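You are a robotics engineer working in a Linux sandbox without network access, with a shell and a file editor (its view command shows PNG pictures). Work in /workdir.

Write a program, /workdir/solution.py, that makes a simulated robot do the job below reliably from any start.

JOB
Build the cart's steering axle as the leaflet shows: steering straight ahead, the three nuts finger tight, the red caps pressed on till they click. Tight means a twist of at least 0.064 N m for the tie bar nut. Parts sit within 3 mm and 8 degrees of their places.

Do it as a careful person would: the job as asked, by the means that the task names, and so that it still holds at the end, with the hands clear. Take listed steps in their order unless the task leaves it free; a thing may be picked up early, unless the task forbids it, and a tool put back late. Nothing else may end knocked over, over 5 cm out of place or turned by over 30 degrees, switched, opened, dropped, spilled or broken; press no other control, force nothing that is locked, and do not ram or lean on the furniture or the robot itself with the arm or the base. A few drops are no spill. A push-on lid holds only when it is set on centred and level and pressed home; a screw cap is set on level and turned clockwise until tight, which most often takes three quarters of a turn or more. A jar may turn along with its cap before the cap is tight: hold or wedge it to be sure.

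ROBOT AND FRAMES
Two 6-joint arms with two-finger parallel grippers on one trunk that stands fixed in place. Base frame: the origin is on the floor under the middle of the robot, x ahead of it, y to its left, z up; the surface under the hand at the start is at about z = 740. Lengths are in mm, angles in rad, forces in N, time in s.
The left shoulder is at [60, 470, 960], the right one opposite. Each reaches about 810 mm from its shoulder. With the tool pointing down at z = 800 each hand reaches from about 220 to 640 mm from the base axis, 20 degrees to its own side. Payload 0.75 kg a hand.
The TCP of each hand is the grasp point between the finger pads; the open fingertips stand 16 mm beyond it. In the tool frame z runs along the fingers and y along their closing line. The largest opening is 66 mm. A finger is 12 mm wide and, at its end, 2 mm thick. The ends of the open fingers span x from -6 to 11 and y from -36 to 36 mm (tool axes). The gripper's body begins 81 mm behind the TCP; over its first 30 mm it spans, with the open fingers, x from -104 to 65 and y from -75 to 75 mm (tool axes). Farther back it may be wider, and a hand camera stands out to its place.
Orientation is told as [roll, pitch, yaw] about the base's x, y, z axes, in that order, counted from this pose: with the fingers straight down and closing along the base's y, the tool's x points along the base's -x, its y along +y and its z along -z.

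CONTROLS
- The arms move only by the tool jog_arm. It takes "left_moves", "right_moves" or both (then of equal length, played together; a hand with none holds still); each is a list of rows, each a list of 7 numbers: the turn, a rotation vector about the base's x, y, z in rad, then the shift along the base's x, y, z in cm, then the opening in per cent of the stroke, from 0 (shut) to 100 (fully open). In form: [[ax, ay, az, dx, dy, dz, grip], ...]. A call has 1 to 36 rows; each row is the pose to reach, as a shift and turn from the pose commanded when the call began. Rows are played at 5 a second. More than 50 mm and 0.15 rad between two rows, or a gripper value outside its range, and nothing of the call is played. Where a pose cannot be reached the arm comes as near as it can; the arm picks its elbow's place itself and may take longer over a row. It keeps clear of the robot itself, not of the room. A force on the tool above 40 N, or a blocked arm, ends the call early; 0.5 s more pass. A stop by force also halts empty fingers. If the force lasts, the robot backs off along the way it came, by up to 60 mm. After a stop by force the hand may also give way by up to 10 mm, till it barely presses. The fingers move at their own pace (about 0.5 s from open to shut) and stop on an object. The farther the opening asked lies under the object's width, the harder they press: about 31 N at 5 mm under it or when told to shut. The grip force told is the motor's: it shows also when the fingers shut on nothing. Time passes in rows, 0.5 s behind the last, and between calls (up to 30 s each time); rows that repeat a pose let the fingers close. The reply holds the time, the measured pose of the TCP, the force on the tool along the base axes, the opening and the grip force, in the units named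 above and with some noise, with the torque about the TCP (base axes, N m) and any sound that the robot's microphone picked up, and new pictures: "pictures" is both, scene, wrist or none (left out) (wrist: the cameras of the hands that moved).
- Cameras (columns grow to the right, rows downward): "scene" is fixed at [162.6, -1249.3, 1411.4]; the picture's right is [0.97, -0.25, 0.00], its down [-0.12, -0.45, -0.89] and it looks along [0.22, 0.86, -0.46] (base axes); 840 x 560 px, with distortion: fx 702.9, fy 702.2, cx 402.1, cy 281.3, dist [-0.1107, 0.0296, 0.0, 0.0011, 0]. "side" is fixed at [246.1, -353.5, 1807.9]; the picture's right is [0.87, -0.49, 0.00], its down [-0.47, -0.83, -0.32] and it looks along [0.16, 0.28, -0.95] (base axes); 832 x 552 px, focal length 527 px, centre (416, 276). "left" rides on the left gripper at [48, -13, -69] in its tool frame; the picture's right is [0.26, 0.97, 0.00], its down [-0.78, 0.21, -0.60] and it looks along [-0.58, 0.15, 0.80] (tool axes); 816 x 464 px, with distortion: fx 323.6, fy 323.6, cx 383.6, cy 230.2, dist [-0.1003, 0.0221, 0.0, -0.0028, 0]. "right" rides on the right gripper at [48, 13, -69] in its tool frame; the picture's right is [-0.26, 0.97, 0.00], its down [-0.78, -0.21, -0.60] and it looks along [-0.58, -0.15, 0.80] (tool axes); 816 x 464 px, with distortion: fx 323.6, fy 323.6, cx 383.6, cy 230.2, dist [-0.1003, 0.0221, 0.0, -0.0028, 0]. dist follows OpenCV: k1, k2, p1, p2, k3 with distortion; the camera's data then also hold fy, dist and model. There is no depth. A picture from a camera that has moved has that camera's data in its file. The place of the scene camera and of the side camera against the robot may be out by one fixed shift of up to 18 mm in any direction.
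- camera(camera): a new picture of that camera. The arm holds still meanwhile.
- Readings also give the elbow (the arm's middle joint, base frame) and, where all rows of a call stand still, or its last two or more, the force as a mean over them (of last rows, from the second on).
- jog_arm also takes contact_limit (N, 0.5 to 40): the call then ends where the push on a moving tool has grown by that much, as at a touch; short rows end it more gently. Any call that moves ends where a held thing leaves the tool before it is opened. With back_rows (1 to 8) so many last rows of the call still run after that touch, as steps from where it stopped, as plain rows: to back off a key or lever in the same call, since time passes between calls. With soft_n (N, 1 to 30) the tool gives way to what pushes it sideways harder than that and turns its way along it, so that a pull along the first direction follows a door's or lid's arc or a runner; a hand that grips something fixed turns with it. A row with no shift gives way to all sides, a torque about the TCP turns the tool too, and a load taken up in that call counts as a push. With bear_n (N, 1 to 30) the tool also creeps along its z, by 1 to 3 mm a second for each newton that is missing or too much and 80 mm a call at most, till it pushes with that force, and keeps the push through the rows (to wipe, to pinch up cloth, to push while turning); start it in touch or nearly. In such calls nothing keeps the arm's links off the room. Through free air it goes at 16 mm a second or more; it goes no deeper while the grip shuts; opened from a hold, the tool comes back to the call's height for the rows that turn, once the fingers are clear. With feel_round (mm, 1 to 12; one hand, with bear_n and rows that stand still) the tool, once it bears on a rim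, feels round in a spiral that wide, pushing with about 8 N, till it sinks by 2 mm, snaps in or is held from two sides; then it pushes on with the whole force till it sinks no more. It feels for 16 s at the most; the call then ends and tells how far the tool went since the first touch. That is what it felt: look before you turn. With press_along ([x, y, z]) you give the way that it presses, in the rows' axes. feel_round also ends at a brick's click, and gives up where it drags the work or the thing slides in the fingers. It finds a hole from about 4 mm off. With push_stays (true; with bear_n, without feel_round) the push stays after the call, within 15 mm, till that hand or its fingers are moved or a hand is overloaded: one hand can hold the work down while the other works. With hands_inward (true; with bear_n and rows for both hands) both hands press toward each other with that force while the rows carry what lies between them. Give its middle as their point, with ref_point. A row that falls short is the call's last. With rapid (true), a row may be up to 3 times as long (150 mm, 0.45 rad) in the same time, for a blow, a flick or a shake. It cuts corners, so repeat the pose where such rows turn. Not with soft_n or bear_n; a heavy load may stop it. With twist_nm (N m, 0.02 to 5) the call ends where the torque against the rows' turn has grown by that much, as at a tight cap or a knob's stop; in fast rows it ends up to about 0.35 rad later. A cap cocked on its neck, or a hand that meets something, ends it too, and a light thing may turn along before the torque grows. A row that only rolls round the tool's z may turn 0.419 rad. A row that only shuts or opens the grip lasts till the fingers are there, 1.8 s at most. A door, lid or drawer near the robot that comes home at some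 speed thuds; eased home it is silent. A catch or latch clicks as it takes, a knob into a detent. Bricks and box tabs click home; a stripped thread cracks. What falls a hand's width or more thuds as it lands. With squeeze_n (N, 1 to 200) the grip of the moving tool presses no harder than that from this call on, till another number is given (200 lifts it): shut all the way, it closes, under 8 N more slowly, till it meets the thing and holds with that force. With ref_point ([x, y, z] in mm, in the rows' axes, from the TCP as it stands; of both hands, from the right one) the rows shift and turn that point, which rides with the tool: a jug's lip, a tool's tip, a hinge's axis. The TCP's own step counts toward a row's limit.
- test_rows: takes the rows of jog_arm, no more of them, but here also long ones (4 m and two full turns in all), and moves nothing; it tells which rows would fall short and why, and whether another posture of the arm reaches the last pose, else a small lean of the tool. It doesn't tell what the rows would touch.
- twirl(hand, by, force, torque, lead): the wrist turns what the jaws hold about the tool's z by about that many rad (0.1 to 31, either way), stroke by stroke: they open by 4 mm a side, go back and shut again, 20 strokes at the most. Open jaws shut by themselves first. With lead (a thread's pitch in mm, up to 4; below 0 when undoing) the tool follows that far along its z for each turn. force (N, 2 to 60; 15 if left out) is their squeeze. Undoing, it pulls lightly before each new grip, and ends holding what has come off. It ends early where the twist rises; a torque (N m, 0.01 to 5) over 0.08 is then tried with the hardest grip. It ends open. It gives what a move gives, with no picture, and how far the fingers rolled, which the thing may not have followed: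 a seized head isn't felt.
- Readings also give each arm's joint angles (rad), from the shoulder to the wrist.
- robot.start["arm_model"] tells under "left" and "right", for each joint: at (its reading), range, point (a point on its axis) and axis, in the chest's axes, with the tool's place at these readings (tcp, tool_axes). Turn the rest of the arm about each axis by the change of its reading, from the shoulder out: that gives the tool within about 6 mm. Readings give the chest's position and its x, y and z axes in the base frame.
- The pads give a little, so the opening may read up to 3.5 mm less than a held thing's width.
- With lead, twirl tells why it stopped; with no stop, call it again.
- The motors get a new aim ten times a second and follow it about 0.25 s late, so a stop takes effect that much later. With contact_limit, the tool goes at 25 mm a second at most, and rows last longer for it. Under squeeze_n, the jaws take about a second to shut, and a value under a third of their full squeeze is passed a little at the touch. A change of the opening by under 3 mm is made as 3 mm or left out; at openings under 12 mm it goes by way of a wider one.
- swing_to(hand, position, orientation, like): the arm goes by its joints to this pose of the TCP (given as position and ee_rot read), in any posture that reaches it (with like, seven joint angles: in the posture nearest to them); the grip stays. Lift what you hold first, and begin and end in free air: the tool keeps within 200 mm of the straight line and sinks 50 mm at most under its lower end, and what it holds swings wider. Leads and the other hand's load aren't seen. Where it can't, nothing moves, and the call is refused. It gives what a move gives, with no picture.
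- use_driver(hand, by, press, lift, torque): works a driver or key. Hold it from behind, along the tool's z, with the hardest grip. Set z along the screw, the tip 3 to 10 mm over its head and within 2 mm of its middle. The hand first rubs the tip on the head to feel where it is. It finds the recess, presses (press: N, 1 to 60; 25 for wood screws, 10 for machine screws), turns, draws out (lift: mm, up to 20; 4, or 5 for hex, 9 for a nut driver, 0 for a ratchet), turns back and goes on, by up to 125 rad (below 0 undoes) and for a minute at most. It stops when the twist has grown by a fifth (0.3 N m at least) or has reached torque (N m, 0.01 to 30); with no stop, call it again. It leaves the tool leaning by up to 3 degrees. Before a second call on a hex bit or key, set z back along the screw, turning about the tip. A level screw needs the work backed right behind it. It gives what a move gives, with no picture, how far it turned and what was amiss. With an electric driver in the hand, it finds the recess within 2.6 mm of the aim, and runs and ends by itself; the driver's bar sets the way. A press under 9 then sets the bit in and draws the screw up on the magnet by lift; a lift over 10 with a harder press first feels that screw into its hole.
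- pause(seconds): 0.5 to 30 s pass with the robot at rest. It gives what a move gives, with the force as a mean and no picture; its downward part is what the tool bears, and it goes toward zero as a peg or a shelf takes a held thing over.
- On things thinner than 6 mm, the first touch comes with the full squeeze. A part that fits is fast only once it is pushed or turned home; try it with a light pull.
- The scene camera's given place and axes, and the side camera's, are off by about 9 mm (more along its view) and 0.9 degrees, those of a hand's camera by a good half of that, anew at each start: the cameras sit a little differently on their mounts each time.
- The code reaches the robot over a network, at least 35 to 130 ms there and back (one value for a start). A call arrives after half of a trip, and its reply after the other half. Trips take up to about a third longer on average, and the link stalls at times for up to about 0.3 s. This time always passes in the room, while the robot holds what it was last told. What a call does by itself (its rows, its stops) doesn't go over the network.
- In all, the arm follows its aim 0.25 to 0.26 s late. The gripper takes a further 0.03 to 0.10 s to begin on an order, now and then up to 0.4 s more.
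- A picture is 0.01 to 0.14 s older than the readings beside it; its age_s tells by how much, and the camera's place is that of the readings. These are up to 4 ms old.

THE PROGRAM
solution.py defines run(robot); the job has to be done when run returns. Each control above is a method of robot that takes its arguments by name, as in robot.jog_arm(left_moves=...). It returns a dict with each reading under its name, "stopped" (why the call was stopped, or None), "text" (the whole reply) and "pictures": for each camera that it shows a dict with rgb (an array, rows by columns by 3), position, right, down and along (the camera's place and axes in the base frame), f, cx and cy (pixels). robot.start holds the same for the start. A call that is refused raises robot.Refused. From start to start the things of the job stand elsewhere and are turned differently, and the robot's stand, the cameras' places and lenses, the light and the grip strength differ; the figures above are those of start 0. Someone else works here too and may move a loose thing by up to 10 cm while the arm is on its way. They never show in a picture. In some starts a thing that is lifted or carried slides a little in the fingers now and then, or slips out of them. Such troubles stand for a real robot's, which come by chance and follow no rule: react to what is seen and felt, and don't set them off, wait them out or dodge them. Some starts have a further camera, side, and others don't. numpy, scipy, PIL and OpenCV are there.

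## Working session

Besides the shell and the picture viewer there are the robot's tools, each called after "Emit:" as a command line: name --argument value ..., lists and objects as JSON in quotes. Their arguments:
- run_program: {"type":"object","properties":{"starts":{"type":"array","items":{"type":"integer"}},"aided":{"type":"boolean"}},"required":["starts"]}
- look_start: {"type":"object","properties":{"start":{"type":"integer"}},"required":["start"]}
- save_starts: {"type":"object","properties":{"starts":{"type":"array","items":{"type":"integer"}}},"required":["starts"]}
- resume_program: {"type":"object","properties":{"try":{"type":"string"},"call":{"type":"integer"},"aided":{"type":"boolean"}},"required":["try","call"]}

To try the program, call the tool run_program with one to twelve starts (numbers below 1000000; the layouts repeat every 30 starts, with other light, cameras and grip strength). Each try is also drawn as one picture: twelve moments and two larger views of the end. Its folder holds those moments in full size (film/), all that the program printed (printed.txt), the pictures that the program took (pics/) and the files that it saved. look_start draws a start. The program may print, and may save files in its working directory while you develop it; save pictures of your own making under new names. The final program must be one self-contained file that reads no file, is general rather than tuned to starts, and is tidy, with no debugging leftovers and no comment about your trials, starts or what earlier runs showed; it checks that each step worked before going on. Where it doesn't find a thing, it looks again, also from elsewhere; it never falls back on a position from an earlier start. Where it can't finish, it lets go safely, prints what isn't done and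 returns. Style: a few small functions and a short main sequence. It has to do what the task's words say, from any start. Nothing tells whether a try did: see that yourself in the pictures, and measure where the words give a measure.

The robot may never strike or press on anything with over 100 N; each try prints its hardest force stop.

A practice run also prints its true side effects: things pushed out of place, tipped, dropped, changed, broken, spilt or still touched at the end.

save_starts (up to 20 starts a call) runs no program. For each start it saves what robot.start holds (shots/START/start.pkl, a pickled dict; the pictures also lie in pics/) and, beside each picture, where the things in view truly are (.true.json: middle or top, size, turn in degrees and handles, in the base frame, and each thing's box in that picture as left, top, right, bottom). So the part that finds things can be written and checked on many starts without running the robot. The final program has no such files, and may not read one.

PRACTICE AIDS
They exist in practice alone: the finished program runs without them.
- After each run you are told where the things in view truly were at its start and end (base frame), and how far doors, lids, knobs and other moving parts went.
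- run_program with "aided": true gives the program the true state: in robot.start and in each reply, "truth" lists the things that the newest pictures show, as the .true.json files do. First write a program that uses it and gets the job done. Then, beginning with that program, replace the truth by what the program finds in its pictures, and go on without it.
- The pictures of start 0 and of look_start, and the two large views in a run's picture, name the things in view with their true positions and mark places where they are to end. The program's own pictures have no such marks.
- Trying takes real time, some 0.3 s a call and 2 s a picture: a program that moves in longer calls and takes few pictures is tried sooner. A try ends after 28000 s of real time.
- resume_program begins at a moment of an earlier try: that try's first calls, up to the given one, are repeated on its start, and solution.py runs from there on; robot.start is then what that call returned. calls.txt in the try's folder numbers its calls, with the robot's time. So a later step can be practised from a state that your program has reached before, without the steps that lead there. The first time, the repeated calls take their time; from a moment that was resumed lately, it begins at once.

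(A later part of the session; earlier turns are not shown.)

```bash
cd /workdir; cat src/b_models.py src/f_finding.py
```

```text
# ---------------------------------------------------------------- what things look like

WOODS = {'board', 'table', 'block'}
WOOD_COLOURS = {'board': np.array([200.0, 168.0, 108.0]), 'table': np.array([165.0, 122.0, 72.0])}

# For finding edges: signals of the linear channels that fall at a thing's outline, and the backgrounds where they do.
SIGNALS = {
    'black': (lambda r, g, b: -25 * r ** 0.55, WOODS | {'stand'}),
    'board': (lambda r, g, b: 35 * g ** 0.62, {'table'}),
    'block': (lambda r, g, b: -18 * g ** 0.62, {'board'}),
    'white': (lambda r, g, b: 45 * (b + 0.02) / (r + 0.04), WOODS | {'mirror', 'rim', 'stand'}),
    'red': (lambda r, g, b: 30 * (0.8 * r - 1.3 * g), WOODS | {'black', 'mirror', 'white', 'hand'}),
    'orange': (lambda r, g, b: 30 * (0.8 * r - 1.2 * g), WOODS | {'black', 'mirror', 'hand'}),
    'blue': (lambda r, g, b: 30 * (b - 0.7 * r), WOODS | {'black', 'brass', 'mirror', 'hand'}),
    'brass': (lambda r, g, b: -60 * (b + 0.01) / (g + 0.02), WOODS | {'black', 'blue', 'white', 'hand'}),
    'any': (lambda *channels: -30 * norm(np.gradient(np.sqrt(channels), axis=2), axis=0).cumsum(1), {'black', 'hand', 'white', 'rim'}),
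}
GLOSSY = ['white', 'rim', 'hole']

# For finding things: margins that are over 0 on a colour, and over 1 where it is plain.
TESTS = {
    'black': lambda r, g, b: np.min([((62 + 6 * (b - 0.8 * r)).clip(62, 120) - r) / 15, (1.6 * r + 20 - b) / 6, (b - 0.48 * r + 3) / 3], 0),
    'white': lambda r, g, b: np.minimum((b - 0.655 * r) / (0.05 * r + 1), np.minimum(r - 62, 1.15 * r - b) / 12),
    'rim': lambda r, g, b: TESTS['white'](r, g, b),
    'red': lambda r, g, b: np.minimum((0.68 * r - 14 - g) / 6, (0.18 * r + 1 - g + b) / (0.04 * r + 1)),
    'orange': lambda r, g, b: np.minimum((0.6 * r - 6 - g) / 8, (g - b - 0.2 * r) / (0.04 * r + 1)),
    'blue': lambda r, g, b: np.minimum(b - 1.05 * r - 12, b - g - 10) / 6,
    'brass': lambda r, g, b: np.minimum((0.5 * g - 2 - b) / (0.05 * g + 1), (g - 0.56 * r) / 4),
    'wood': lambda r, g, b: np.minimum((0.655 * r - b) / (0.05 * r + 1), (r - 45) / 15),
}

WOOD_HUES = {'white': (1, 0.84, 0.56), 'rim': (1, 0.84, 0.56), 'brass': (1, 0.84, 0.51), 'red': (1, 0.8, 0.5), 'orange': (1, 0.8, 0.5)}
LOOKALIKES = {'white': GLOSSY, 'rim': GLOSSY, 'brass': [*GLOSSY, 'black', 'block', 'stand'], 'orange': ['block', 'stand']}

TABLE_EDGE, TABLE_TOP, BEAM_TOP, PIN_TOP = -190.0, -12.0, 24.7, 74.7
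BOARD_X, BOARD_Y = (-134.4, 184.0), (-419.0, 419.0)
PINS, LEVER, PLATE, STUD_TOP, HUB_TOP, HOLE = (-140.0, 0.0, 140.0), 80.0, 4.0, 30.3, 32.0, 4.9
PEGS, BAR_REST = [(-43.4, y, 9.0) for y in (-232, -284, -336)], (153.0, 0.0, 14.0)


def both(function):
    return [solid for side in (-1, 1) for solid in function(side)]


def beam():
    section = rounded(-12.5, 12.5, 0, BEAM_TOP, 2)
    tube = Solid('black', [(x, y, z) for x, z in section for y in (-165, 165)])
    tabs = [plate('black', 0, 2.3, rounded(-45, 45, y - 14, y + 14, 4)) for y in (-85, 85)]
    pins = [lathe('mirror', [(6, BEAM_TOP), (6, PIN_TOP - 1.5), (4.6, PIN_TOP - 0.3)], 0, y) for y in PINS]
    return [tube] + tabs + pins + [lathe('white', [(4.8, PIN_TOP - 0.3), (4.8, PIN_TOP)], 0, y) for y in PINS]


def blocks(side):
    return [box('block', -23, 23, side * 165.5, side * 175.5, 0, 17.4),
            *both(lambda end: [box('block', end * 13, end * 23, side * 110.5, side * 165.5, 0, 17.4)]),
            box('stand', 132, 173, side * 94, side * 106, 0, 14), box('stand', 44, 65, side * 315, side * 326, 0, 11)]


def finger(side):
    """A finger in the tool's frame at no opening: its tip exactly, the rest generously."""
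    def frustum(colour, *faces):
        return Solid(colour, [(x, side * y, z) for xs, ys, z in faces for x in xs for y in ys], 1.0)
    bulge = [(x, side * y, z) for x, z in circle(8, -42, 19, 12) for y in (5, 30)]
    return [frustum('black', ((-1.6, 8.4), (0, 1.7), 15.8), ((-15, 15.2), (3.6, 19), -22)),
            frustum('hand', ((-14, 16), (3, 19), -17), ((-28, 22), (7, 40), -81)), Solid('hand', bulge, 10)]


JIG = [box('table', TABLE_EDGE, 480, -750, 750, -40, TABLE_TOP, 200), box('board', *BOARD_X, *BOARD_Y, TABLE_TOP, 0, 10),
       *beam(), *both(blocks), lathe('block', [(12.7, 0), (12.7, 21)], -95, -125),
       *[lathe('stand', [(6.5, 0), (6.5, 9)], x, y) for x, y, _ in PEGS]]
FINGERS = {side: finger(side) for side in (-1, 1)}
FINGER_SKIN = np.vstack([thinned(solid.samples[0], cell) for solid, cell in zip(FINGERS[1], (4, 10, 12))])
FINGERTIPS = np.array([(-1.6, 0, 15.8), (8.4, 0, 15.8)])
BODY_SKIN = np.vstack([np.mgrid[x:65:6j, -75:75:7j, z:z + 1].reshape(3, -1).T for x, z in ((-35, -81), (-104, -100), (-104, -150))]
                      + [np.mgrid[42:58:2j, -22:22:4j, -68:-67].reshape(3, -1).T])


class Kind:
    """A kind of part. Its frame lies as it is fitted, with the origin at the lower mouth of its bore.

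    A grip is the point between the pads, the closing direction, the width and a cost.
    A round part looks the same after one of its so many turns, and an even one also upside down.
    A handle is a set of grips by which the part is moved without being lifted.
    Rough grips lie off the middle, and only serve to get a round part out of a corner.
    """

    def __init__(self, name, colour, solids, grips, turns=1, even=False, rests=(0,), marks=None, handle=None):
        self.name, self.colour, self.solids, self.turns, self.even = name, colour, solids, turns, even
        self.grips, self.handle = grips, handle and Kind(name, colour, solids, handle, marks=[None])
        self.rests = [[tilt] for tilt in rests]
        self.slants = [0.4, 0.8, 1.2, 1.9, 2.3, 2.7] if turns > 1 else [0.1, 0.2, 0.35, 0.55]
        corners = np.vstack([solid.corners for solid in solids])
        self.middle, self.height = (corners.min(0) + corners.max(0)) / 2, corners[:, 2].max()
        self.radius = norm(corners - self.middle, axis=1).max()
        self.skin = thinned(np.vstack([solid.samples[0] for solid in solids]), 3.5 if self.radius < 100 else 6)
        self.marks = marks or [self.mark(colour) for colour in TESTS if any(solid.colour == colour for solid in solids)]

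    def rough(self):
        grips = [(point + aside, closing, width, cost) for point, closing, width, cost in self.grips
                 for aside in (4 * Z, -4 * Z, 4 * np.cross(closing, Z), -4 * np.cross(closing, Z))]
        return Kind(self.name, self.colour, self.solids, grips, self.turns, marks=[None])

    def mark(self, colour):
        """A colour with the middles and areas of the patches that show it."""
        return colour, *map(np.vstack, zip(*[self.open_surface(solid) for solid in self.solids if solid.colour == colour]))

    def open_surface(self, solid):
        """The patches of one of its solids that no other hides."""
        points, areas = solid.surface(np.clip(self.radius / 4.5 if self.radius < 120 else 8, 2, 0.6 * solid.radius))
        hidden = [(points @ other.planes[:, :3].T + other.planes[:, 3] < 0.02).all(1) for other in self.solids if other is not solid and other.colour != 'hole']
        keep = ~np.any(hidden + [np.zeros(len(points), bool)], 0)
        return (points - 0.9 * unit(areas))[keep], areas[keep] * (3 if solid.colour == 'brass' else 1)


def faced_ring(radius, height):
    """A ring of which only the faces have a colour of their own."""
    return [lathe('rim', [(radius - 0.05, 0.1), (radius - 0.05, height - 0.1)]),
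            *[lathe('white', [(radius, z), (radius, z + 0.1)]) for z in (0, height - 0.1)]]


HUB = lathe('black', [(10.7, 0), (10.7, HUB_TOP)])
STUD = lathe('brass', [(4, PLATE), (4, STUD_TOP - 1.4), (2.6, STUD_TOP)], LEVER)


def plate_grips(x, width):
    return [((x, 0, 1.5), side * Y, width, 100 / abs(x) - 1.4) for side in (-1, 1)]


def edge_grips(y, width):
    """Grips across the tie bar, which holds even if the closing line slants."""
    return [((0, y, 0.5), turn(Y * slant)[:, 0] * side, width, 4 * abs(slant)) for slant in np.arange(-6, 7) * 0.07 for side in (-1, 1)]


def across(width, *heights):
    return [(Z * height, Y, width, 0.3 * rank) for rank, height in enumerate(heights)]


def hub_grips(weight):
    """Grips on a hub, the better the more they close along the line to where its weight lies."""
    return [(Z * height, (*closing, 0), 21.6, cost + abs(closing @ (weight[1], -weight[0])) / 10)
            for closing in circle(0, 0, 1, 24) for height, cost in ((17, 0), (25, 0.7))]


def knuckle(name, side):
    outward = pose(Z * 17, turn(-X * side * np.pi / 2))
    solids = [plate('black', 0, PLATE, circle(0, 0, 11), circle(LEVER, 0, 11)), HUB, STUD,
              lathe('black', [(9, 5), (9, 16.6)], place=outward), lathe('white', [(5.9, 16.6), (5.9, 66)], place=outward)]
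    return Kind(name, 'black', solids, hub_grips((18, 14 * side)), handle=plate_grips(64, 22) + plate_grips(52, 22))


def yoke():
    waist = [(x, side * y) for x, y in ((-40, 16), (-12, 23), (20, 23)) for side in (-1, 1)]
    solids = [plate('black', 0, PLATE, outline) for outline in (rounded(-94, -10, -16, 16, 12.5), [*waist, *rounded(50, 92, -15.3, 15.3, 12)])]
    return Kind('yoke', 'black', solids + [HUB, STUD], hub_grips((4, 0)), handle=plate_grips(-70, 32) + plate_grips(-50, 32))


def tie_bar():
    """Two shanks and two cheeks round the middle hole, which is lined with small wedges."""
    cheek = [(x, end * y) for x, y in ((17.8, 2), (17, 6.5), (10.6, 30), (6, 30)) for end in (-1, 1)]
    outlines = [[*rounded(-10.6, 10.6, 20, 151.2, 4), (-10.6, 6), (10.6, 6)], [*circle(0, -141, 10.6), (-10.6, -6), (10.6, -6)], cheek, np.negative(cheek)]
    wedges = [np.vstack([np.roll(circle(0, 0, radius, 8), shift, 0)[:2] for radius in (HOLE, 9.5)]) for shift in range(8)]
    solids = [plate('black', 0, PLATE, outline) for outline in outlines] + [plate('black', 0, PLATE, wedge, step=1) for wedge in wedges]
    grips, ends = edge_grips(0, 34.5) + [(0 * Z, side * X, 34.5, 1) for side in (-1, 1)], edge_grips(-128, 21) + edge_grips(128, 21)
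    return Kind('tie bar', 'black', solids, grips, handle=ends)


def leaflet():
    slope = pose(Z * TABLE_TOP, turn(-Y * 1.08))
    paper = [(x, y, 0) for x in (4, 30, 70) for y in (-200, 200)] + [(4, y, 0) for y in range(-180, 181, 30)]
    around = [(-7, y, TABLE_TOP) for y in range(-200, 201, 40)] + [(x, y, TABLE_TOP) for x in (0, 8) for y in (-212, 212)]
    marks = [('white', carry(slope, paper), np.tile(slope[:3, 2], (len(paper), 1))), ('wood', np.array(around), np.tile(Z, (len(around), 1)))]
    sheet = carry(slope, box('paper', 0, 305, -226, 226, -3, 0, 100).corners)
    return Kind('leaflet', 'white', [Solid('paper', np.vstack([sheet, sheet * (1, 1, 0) + (20, 0, TABLE_TOP)]), 50)], [], marks=marks)


COLLAR = Kind('thrust collar', 'white', faced_ring(12.3, 8), across(24.6, 5, 7), 24, True, (0, np.pi / 2))
WASHER = Kind('washer', 'white', faced_ring(10.3, 2) + [lathe('hole', [(4.4, z), (4.4, z + 0.1)]) for z in (-0.02, 1.92)], across(20, 1, 0), 24, True)
SPACER = Kind('spacer', 'blue', [lathe('blue', [(7.8, 0), (7.8, 10)])], across(15.6, 5.5, 7.5), 24, True, (0, np.pi / 2))
CAP = Kind('red cap', 'red', [lathe('red', [(11, 0), (11, 11.5), (9, 14)])], across(22, 7, 9), 24, rests=(0, np.pi / 2, np.pi))
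NUT = Kind('nut', 'brass', [lathe('brass', [(7.4, 0), (7.4, 5.5)], sides=6), lathe('brass', [(6.2, 5), (6.2, 7.5), (5.5, 8)])],
           [((-2.6, 0, 4.3), Y, 13, 0), ((0, 0, 2.6), Y, 13, 1), ((0, 2.6, 4), X, 14.6, 3)], 6, rests=(0, np.pi / 2, np.pi))
DRAWBAR_PIN = Kind('drawbar pin', 'orange', [lathe('mirror', [(4, 0), (4, 30)]), lathe('orange', [(10, 30), (10, 42), (8.5, 44)])],
                   across(20, 36), 24, rests=(0, 1.37, np.pi))
BEAM = Kind('beam', 'black', JIG[1:], [], marks=[None])
YOKE, TIE_BAR, LEAFLET = yoke(), tie_bar(), leaflet()
RIGHT_KNUCKLE, LEFT_KNUCKLE = knuckle('right knuckle', -1), knuckle('left knuckle', 1)
LINKS = (RIGHT_KNUCKLE, YOKE, LEFT_KNUCKLE)
# ---------------------------------------------------------------- finding the parts

class Part:
    def __init__(self, kind, T):
        self.kind, self.pose, self.seat, self.fast = kind, T, None, False

    @property
    def middle(self):
        return carry(self.pose, self.kind.middle)

    @property
    def tilt(self):
        return angle_between(self.pose[:3, 2], Z)


def disc(radius):
    return cv2.getStructuringElement(cv2.MORPH_ELLIPSE, (2 * max(1, round(radius)) + 1,) * 2)


class Relief:
    """The height of a scene over a grid."""
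    CELL, CORNER, SHAPE = 1.5, np.array([-260.0, -760.0]), (500, 1014)

    def __init__(self, scene, base=None):
        self.heights = np.full(self.SHAPE, TABLE_TOP, 'f4') if base is None else base.heights.copy()
        self.grown = {0: self.heights}
        for solids, T in scene:
            for solid in solids:
                cells = self.cells(carry(T, solid.corners))
                region = tuple(slice(low, high + 1) for low, high in zip(cells.min(1), cells.max(1)))
                ground = np.mgrid[region].reshape(2, -1).T * self.CELL + self.CORNER
                eye = np.r_[ground.mean(0), 1e5]
                rays = unit(np.c_[ground, np.zeros(len(ground))] - eye)
                tops = eye[2] + rays[:, 2] * cast(eye, rays, [([solid], T)])[0]
                self.heights[region] = np.maximum(self.heights[region], tops.reshape(self.heights[region].shape))

    def cells(self, points):
        cells = ((points[..., :2] - self.CORNER) / self.CELL).round().astype(int)
        return np.moveaxis(cells.clip(0, np.array(self.SHAPE) - 1), -1, 0)

    def under(self, points, margin=0):
        """The greatest height within a margin of each point."""
        if margin not in self.grown:
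            self.grown[margin] = cv2.dilate(self.heights, disc(margin / self.CELL))
        return self.grown[margin][tuple(self.cells(points))]

    def clearance(self, points, margin=0):
        return (points[..., 2] - self.under(points, margin)).min(-1)


JIG_RELIEF = Relief([(JIG[1:], np.eye(4))])
SCREEN = np.mgrid[-1.5:1.6:0.024, -0.8:0.8:0.024].transpose(1, 2, 0)


class Patch:
    """The piece of a picture round a place, as evidence for colours: 1 for, -1 against, 0 if explained or hidden."""
    SIZE = 101

    def __init__(self, view, middle, radius, scene):
        self.eye, self.distance, self.scale = view.eye, norm(middle - view.eye), (self.SIZE - 1) / 2 / radius
        self.axes = righting(view.eye - middle)
        grid = (np.mgrid[:self.SIZE, :self.SIZE].reshape(2, -1).T - self.SIZE // 2) / self.scale
        points = middle + grid @ self.axes[:2]
        far, met = cast(view.eye, unit(points - view.eye), scene + view.fingers)
        self.far, self.met = (a.reshape(self.SIZE, -1) for a in (far, met))
        pixels = view.pixels(points).reshape(self.SIZE, -1, 2)
        self.inside = view.inside(pixels) & (norm(view.flat(points), axis=1) < 1.8).reshape(self.SIZE, -1)
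        self.stretch = norm(points - view.eye, axis=1).reshape(self.SIZE, -1) / self.distance
        self.channels, self.images, self.wood = view.colours(pixels), {}, np.isin(self.met, list(WOOD_COLOURS))
< truncated lines 258-347 >
...t and the share of its edges that fits."""
    frame = pose(carry(T, kind.middle)) if frame is None else frame
    own = inverse(frame) @ T
    change, share = fit_edges(lambda six: [(kind.solids, frame @ nudge(six) @ own)], views, scene, spread, reaches)
    return frame @ nudge(change) @ own, share


def flipped(kind, T):
    return T @ pose(Z * kind.height, turn(X * np.pi))


def hollowness(T, views):
    """How much darker the middle of a cap's lower face looks than its rim, in the views that show that face."""
    values = []
    for view in views:
        if unit(T[:3, 3] - view.eye) @ T[:3, 2] > 0.25:
            rings = np.array([np.c_[circle(0, 0, radius), np.zeros(32)] for radius in (4.5, 8.6)])
            inner, outer = view.colours(view.pixels(carry(T, rings)))[0]
            values.append(1 - np.percentile(inner, 25) / max(np.median(outer), 1))
    return values


def shows_nylon(T, views):
    """Whether a nut's top face has a ring that is greener than the brass inside and outside of it."""
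    offsets, best = np.mgrid[-1.5:1.6:0.3, -1.5:1.6:0.3, 0:1].reshape(3, -1, 1).transpose(1, 2, 0), 0
    rings = np.vstack([np.c_[circle(0, 0, radius, 24), np.full(24, NUT.height)] + offsets for radius in (2.9, 4.3, 5.6)])
    for view in views:
        if unit(view.eye - T[:3, 3]) @ T[:3, 2] > 0.45:
            colours = view.sample(view.rgb, view.pixels(carry(T, rings))) * view.balance() + 3
            inner, ring, outer = np.split(colours[..., 1] / colours[..., 0], 3)
            best = max(best, np.median(ring - np.maximum(inner, outer), 1).max())
    return best > 0.033


def right_way_round(kind, T, views):
    """Settles which end of a round part is which."""
    other = flipped(kind, T)
    if kind is CAP:
        votes = [value - 0.2 for value in hollowness(T, views)] + [0.2 - value for value in hollowness(other, views)]
        return T if sum(votes) >= 0 else other
    return other if kind.even and T[2, 2] < 0 else T


def squared(kind, T):
    """The same pose of a round part with its y axis level, or of the tie bar with its ends as they are fitted."""
    if kind is TIE_BAR:
        return T @ pose(rotation=turn(Z * np.pi * (T[0, 0] < 0)))
    return T @ pose(rotation=turn(Z * np.arctan2(T[2, 1], T[2, 0] + 1e-6))) if kind.turns > 6 else T


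def propped(kind, T, relief):
    """Whether there is something that a part at this pose could lean on."""
    points = carry(T, kind.skin)
    return relief.under(points, 3).max() - relief.under(points).min() > 2 and kind is not TIE_BAR


def locate(kind, guess, spread, views, scene, relief):
    """A part's pose near a guessed middle, how well it agrees with the pictures (up to 1) and how much of them it explains."""
    patches, found = [Patch(view, guess, kind.radius + 1.5 * spread, scene) for view in views], []
    for tilts in kind.rests + [kind.slants]:
        level = len(tilts) == 1
        T = search(kind, guess, spread, tilts, patches, relief)
        spreads = [3, 3, 0.4, 0, 0, 0.3] if level else [3, 3, 1.5] + [3 / kind.radius] * 3
        T, share = refine(kind, T, views, scene, spreads, (5, 3, 2) if kind.turns > 1 else (12, 6, 3, 2))
        overlap, area = agreement(kind, T[None], patches)[:, 0]
        merit = max(overlap, 0) * (share + 0.3) * (1.1 if level else 1)
        if kind is NUT and T[2, 2] > 0.7:
            merit *= 2 if shows_nylon(T, views) else 0.5
        if level or propped(kind, T, relief):
            found.append((T, max(overlap / max(area, 1), 2 * share - 1 if kind is WASHER else -1), merit))
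        if found[0][1] < -0.3:
            break
    T, score, merit = max(found, key=lambda entry: entry[2])
    return squared(kind, right_way_round(kind, T, views)), score, merit


def sightings(colour, height, views, scene):
    """The places, most telling first, where the pictures show a colour that the scene does not explain."""
    heat = np.zeros(np.array(Relief.SHAPE) // 4 + 1)
    flat = np.mgrid[-1.5:1.6:0.008, -0.8:0.8:0.008].transpose(1, 2, 0)
    for view in views:
        pixels = view.distort(flat)
        shown = flat[(TESTS[colour](*view.colours(pixels)) > 0.3) & view.inside(pixels)]
        rays = view.rays(shown)
        far, keep = cast(view.eye, rays, scene + view.fingers)[0], True
        for aside in circle(0, 0, 0.01, 4):
            keep &= np.isin(cast(view.eye, view.rays(shown + aside), scene + view.fingers)[1], ['board', 'table']) & (far < 480)
        points = view.eye + rays[keep] * (far[keep] + height / rays[keep, 2])[:, None]
        own = np.zeros_like(heat)
        np.add.at(own, tuple(JIG_RELIEF.cells(points) // 4), (far[keep] * 0.008) ** 2)
        heat += np.sqrt(ndimage.gaussian_filter(own, 4 if colour == 'black' else 1.2))
    peaks = np.argwhere((heat == ndimage.maximum_filter(heat, 5)) & (heat > 1))
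    places = (peaks[np.argsort(-heat[tuple(peaks.T)])] * 4 + 1.5) * Relief.CELL + Relief.CORNER
    places = places[(places[:, 0] > TABLE_EDGE + 4) & (places[:, 0] < 330) & (abs(places[:, 1] + 40) < 600)]
    return np.c_[places, JIG_RELIEF.under(places) + height]


def best_views(views, place, scene, count):
    """The nearest views that show a place, from different sides."""
    def shows(view):
        around = place + 10 * np.array([Z, X, -X, Y, -Y])
        far = cast(view.eye, unit(around + 6 * Z - view.eye), scene + view.fingers)[0]
        return view.inside(view.pixels(around), 5).all() and (far > norm(place - view.eye) - 30).sum() >= 4
    left, chosen = [view for view in views if shows(view)], []
    while left and len(chosen) < count:
        chosen.append(min(left, key=lambda view: norm(view.eye - place) + sum(
            300 * max(0, 0.5 - angle_between(view.eye - place, other.eye - place)) for other in chosen)))
        left.remove(chosen[-1])
    return chosen


class Bench:
    """The jig and the parts that have been found."""
    WANTED = [(TIE_BAR, 1), (YOKE, 1), (LEFT_KNUCKLE, 1), (RIGHT_KNUCKLE, 1), (DRAWBAR_PIN, 1), (CAP, 3), (SPACER, 3),
              (WASHER, 3), (COLLAR, 3), (NUT, 3)]

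    def __init__(self, arms):
        self.arms, self.views, self.beam, self.lost = arms, [], Part(BEAM, np.eye(4)), np.zeros(3)
        self.parts, self.avoided, self.misfits = [Part(LEAFLET, pose((205, -80, 0)))], [], 0

    def of(self, kind):
        return [part for part in self.parts if part.kind is kind]

    @property
    def tied(self):
        return any(bar.seat for bar in self.of(TIE_BAR))

    def loose(self, kind):
        return [part for part in self.of(kind) if not part.seat]

    def occupant(self, kind, seat):
        return next((part for part in self.of(kind) if part.seat and norm(part.pose[:3, 3] - seat.pose[:3, 3]) < 20), None)

    def nearest_arm(self, place):
        return min(self.arms, key=lambda arm: norm(place - arm.shoulder) + 25 * arm.parked)

    def strike_off(self, part):
        self.parts = [other for other in self.parts if other is not part]
        self.lost = part.middle * (1, 1, 0)

    def scene(self, *without):
        left_out = [*without] + [arm.load for arm in self.arms]
        return [(JIG, np.eye(4))] + [(part.kind.solids, part.pose) for part in self.parts if part not in left_out]

    def relief(self, *without):
        return Relief(self.scene(*without)[1:], JIG_RELIEF)

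    def ground(self, *without):
        """The relief on which loose parts lie, under the axle as well as beside it."""
        return self.relief(*without, *[part for part in self.parts if part.seat])

    def covers(self, part, margin):
        """Whether the axle hangs over a part on the board, so that lifting the part would hook it."""
        axle = Relief([(other.kind.solids, other.pose) for other in self.parts if other.seat])
        return part.middle[2] < BEAM_TOP and axle.under(carry(part.pose, part.kind.skin), margin).max() > BEAM_TOP + 9

    def missing(self):
        return [kind for kind, count in self.WANTED if len(self.of(kind)) < count]

    def swing(self, link, angle):
        """Notes a link's angle, and with that the places of what rides on it or is tied to it."""
        fitted = [part for part in self.parts if part.seat]
        for part in fitted:
            if part is link or (self.tied and link.kind in LINKS and part.kind in LINKS):
                play = 0 if part is link else 0.02
                part.pose = pose(part.pose[:3, 3], turn(Z * np.clip(yaw_of(part.pose), angle - play, angle + play)))
        for part in fitted:
            part.pose = pose(part.seat.pose[:3, 3], part.pose[:3, :3])

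    @contextlib.contextmanager
    def swung(self, link, angle):
        """Supposes for a while that a link stands at an angle."""
        poses = [part.pose for part in self.parts]
        self.swing(link, angle)
        yield
        for part, T in zip(self.parts, poses):
            part.pose = T

    def likeliest_angle(self, view, link, sweep):
        """The angle of a link, within a sweep of the last known, at which the axle looks most like a picture."""
        moving = [part for part in self.parts if part.seat and (link in (part, part.seat.host) or self.tied and part.kind not in (COLLAR, CAP))]
        pixels = view.distort(SCREEN)
        shown, channels = view.inside(pixels), view.colours(pixels)
        rays = view.rays(SCREEN[shown])
        free = np.isinf(cast(view.eye, rays, view.fingers)[0])
        evidence = {colour: TESTS[colour](*channels)[shown][free].clip(-1, 1) for colour in ('black', 'brass', 'blue')}
        evidence |= dict.fromkeys([*WOODS, 'stand', 'white', 'red'], -evidence['black'])
        behind, ground = cast(view.eye, rays[free], [(JIG, np.eye(4))] + [(part.kind.solids, part.pose) for part in self.parts if part not in moving])

        def likeness(angle):
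            with self.swung(link, angle):
                far, met = cast(view.eye, rays[free], [(part.kind.solids, part.pose) for part in moving])
            met = np.where(far < behind, met, ground)
            return sum(values[met == colour].sum() for colour, values in evidence.items()) - 40 * abs(angle - now)
        now, count = yaw_of(link.pose), round(sweep / 0.05)
        rough = max(now + 0.05 * np.arange(-count, count + 1), key=likeness)
        return max(rough + np.array([-0.017, 0, 0.017]), key=likeness)

    def track(self, view, host, sweep=0.15):
        """Measures how a host has swung, if it is a link. Gives the shift by which this view sees the whole axle displaced."""
        if host.kind in LINKS:
            self.swing(host, self.likeliest_angle(view, host, sweep))
        angle = yaw_of(host.pose)

        def bodies(values):
            self.swing(host, angle + values[3])
            return [(part.kind.solids, shifted(part.pose, values[:3])) for part in [self.beam] + self.parts if part.seat or part is self.beam]
        scene = [(JIG[:1], np.eye(4))] + [(part.kind.solids, part.pose) for part in self.parts if not part.seat]
        values, share = fit_edges(bodies, [view], scene, [1, 1, 0.5, 0.05], (10, 5, 3, 2) if host.kind in LINKS else (5, 3, 2))
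        self.swing(host, angle + values[3])
        self.misfits = self.misfits + 1 if share < 0.2 else 0
        if self.misfits > 7:
            raise Stuck('the axle no longer stands as it was built')
        say('track', host.kind.name, round(share, 2), values[:3], round(np.degrees(angle + values[3]), 1))  # dev
        event('track', host.kind, shifted(host.pose, values[:3]), [view], self.parts, self.parts.index(host) if host in self.parts else -1)  # dev
        return values[:3]

    def sight(self, view, seat):
        """A seat's place as a view shows it: by the whole axle, and then by the seat's own stud if it has one."""
        shift = self.track(view, seat.host)
        if seat.on_stud:
            scene = [(JIG, pose(shift))] + [([solid for solid in part.kind.solids if solid is not STUD], shifted(part.pose, shift * bool(part.seat)))
                                            for part in self.parts]
            own, share = fit_edges(lambda by: [([STUD], shifted(seat.host.pose, shift + by))], [view], scene, [1.2, 1.2, 0.3], (7, 4, 2.5))
            say('stud', own, round(share, 2))  # dev
            event('stud', seat.host.kind, shifted(seat.host.pose, shift + own), [view], self.parts, self.parts.index(seat.host))  # dev
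            shift = shift + own
        return seat.pose[:3, 3] + shift

    def identify(self, kinds, place, spread, views):
        """The part of one of these kinds that the views show best at a place, and how well they agree with it."""
        scene, relief = self.scene(), self.ground()
        views = best_views(views, place, scene, 3)
        if len(views) < 2:
            return None, -1
        T, score, _, kind = max(((*locate(kind, place, spread, views, scene, relief), kind) for kind in kinds), key=lambda entry: entry[2])
        say('identify', kind.name, place[:2].round(), carry(T, kind.middle).round(), round(score, 2), round(np.degrees(angle_between(T[:3, 2], Z))))  # dev
        part = Part(kind, T)
        return part, -1 if part.middle[0] < TABLE_EDGE + 5 or Relief(scene[1:2]).under(part.middle, 24) > TABLE_TOP else score

    def admit(self, part):
        new = (part.kind in self.missing() and all(norm(part.middle - other.middle) > 10 for other in self.parts)
               and all(norm(part.middle - place) > 25 for place in self.avoided))
        self.parts += [part] * new
        return new

    def find(self, kind, views):
        """Looks in these views for the missing parts of a kind and admits those that are plain. Gives the doubtful ones, the best first."""
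        doubtful, spread = [], 40 if kind.turns == 1 else 30 if kind is DRAWBAR_PIN else 12
        places = [(np.add(place, kind.middle), 6) for place in {TIE_BAR: [BAR_REST], WASHER: PEGS}.get(kind, [])]
        if kind in self.missing():
            places += [(place, spread) for place in sightings(kind.colour, 30 if kind is DRAWBAR_PIN else 5, views, self.scene())[:8]]
        for place, spread in places:
            if kind in self.missing():
                rivals = [rival for rival in self.missing() if rival is kind or (rival.colour == kind.colour and spread > 6)]
                part, score = self.identify(rivals, place, spread, views)
                if score > 0.45:
                    self.admit(part)
                elif score > 0.1:
                    doubtful.append((score, part))
        return [part for _, part in sorted(doubtful, key=lambda entry: -entry[0])]

    def find_leaflet(self):
        guess, scene = LEAFLET.middle + (240, -30, 0), self.scene()[:1]
        views = [best_views(self.views, np.array([225.0, y, 10.0]), scene, 2) for y in (-300, -150, 0, 150, 250)]
        patches = [Patch(view, guess * (1, 1, 0) - 70 * X, 400, scene) for view in dict.fromkeys(sum(views, []))]
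        self.of(LEAFLET)[0].pose = search(LEAFLET, guess, 130, [0], patches, Relief([]))
```

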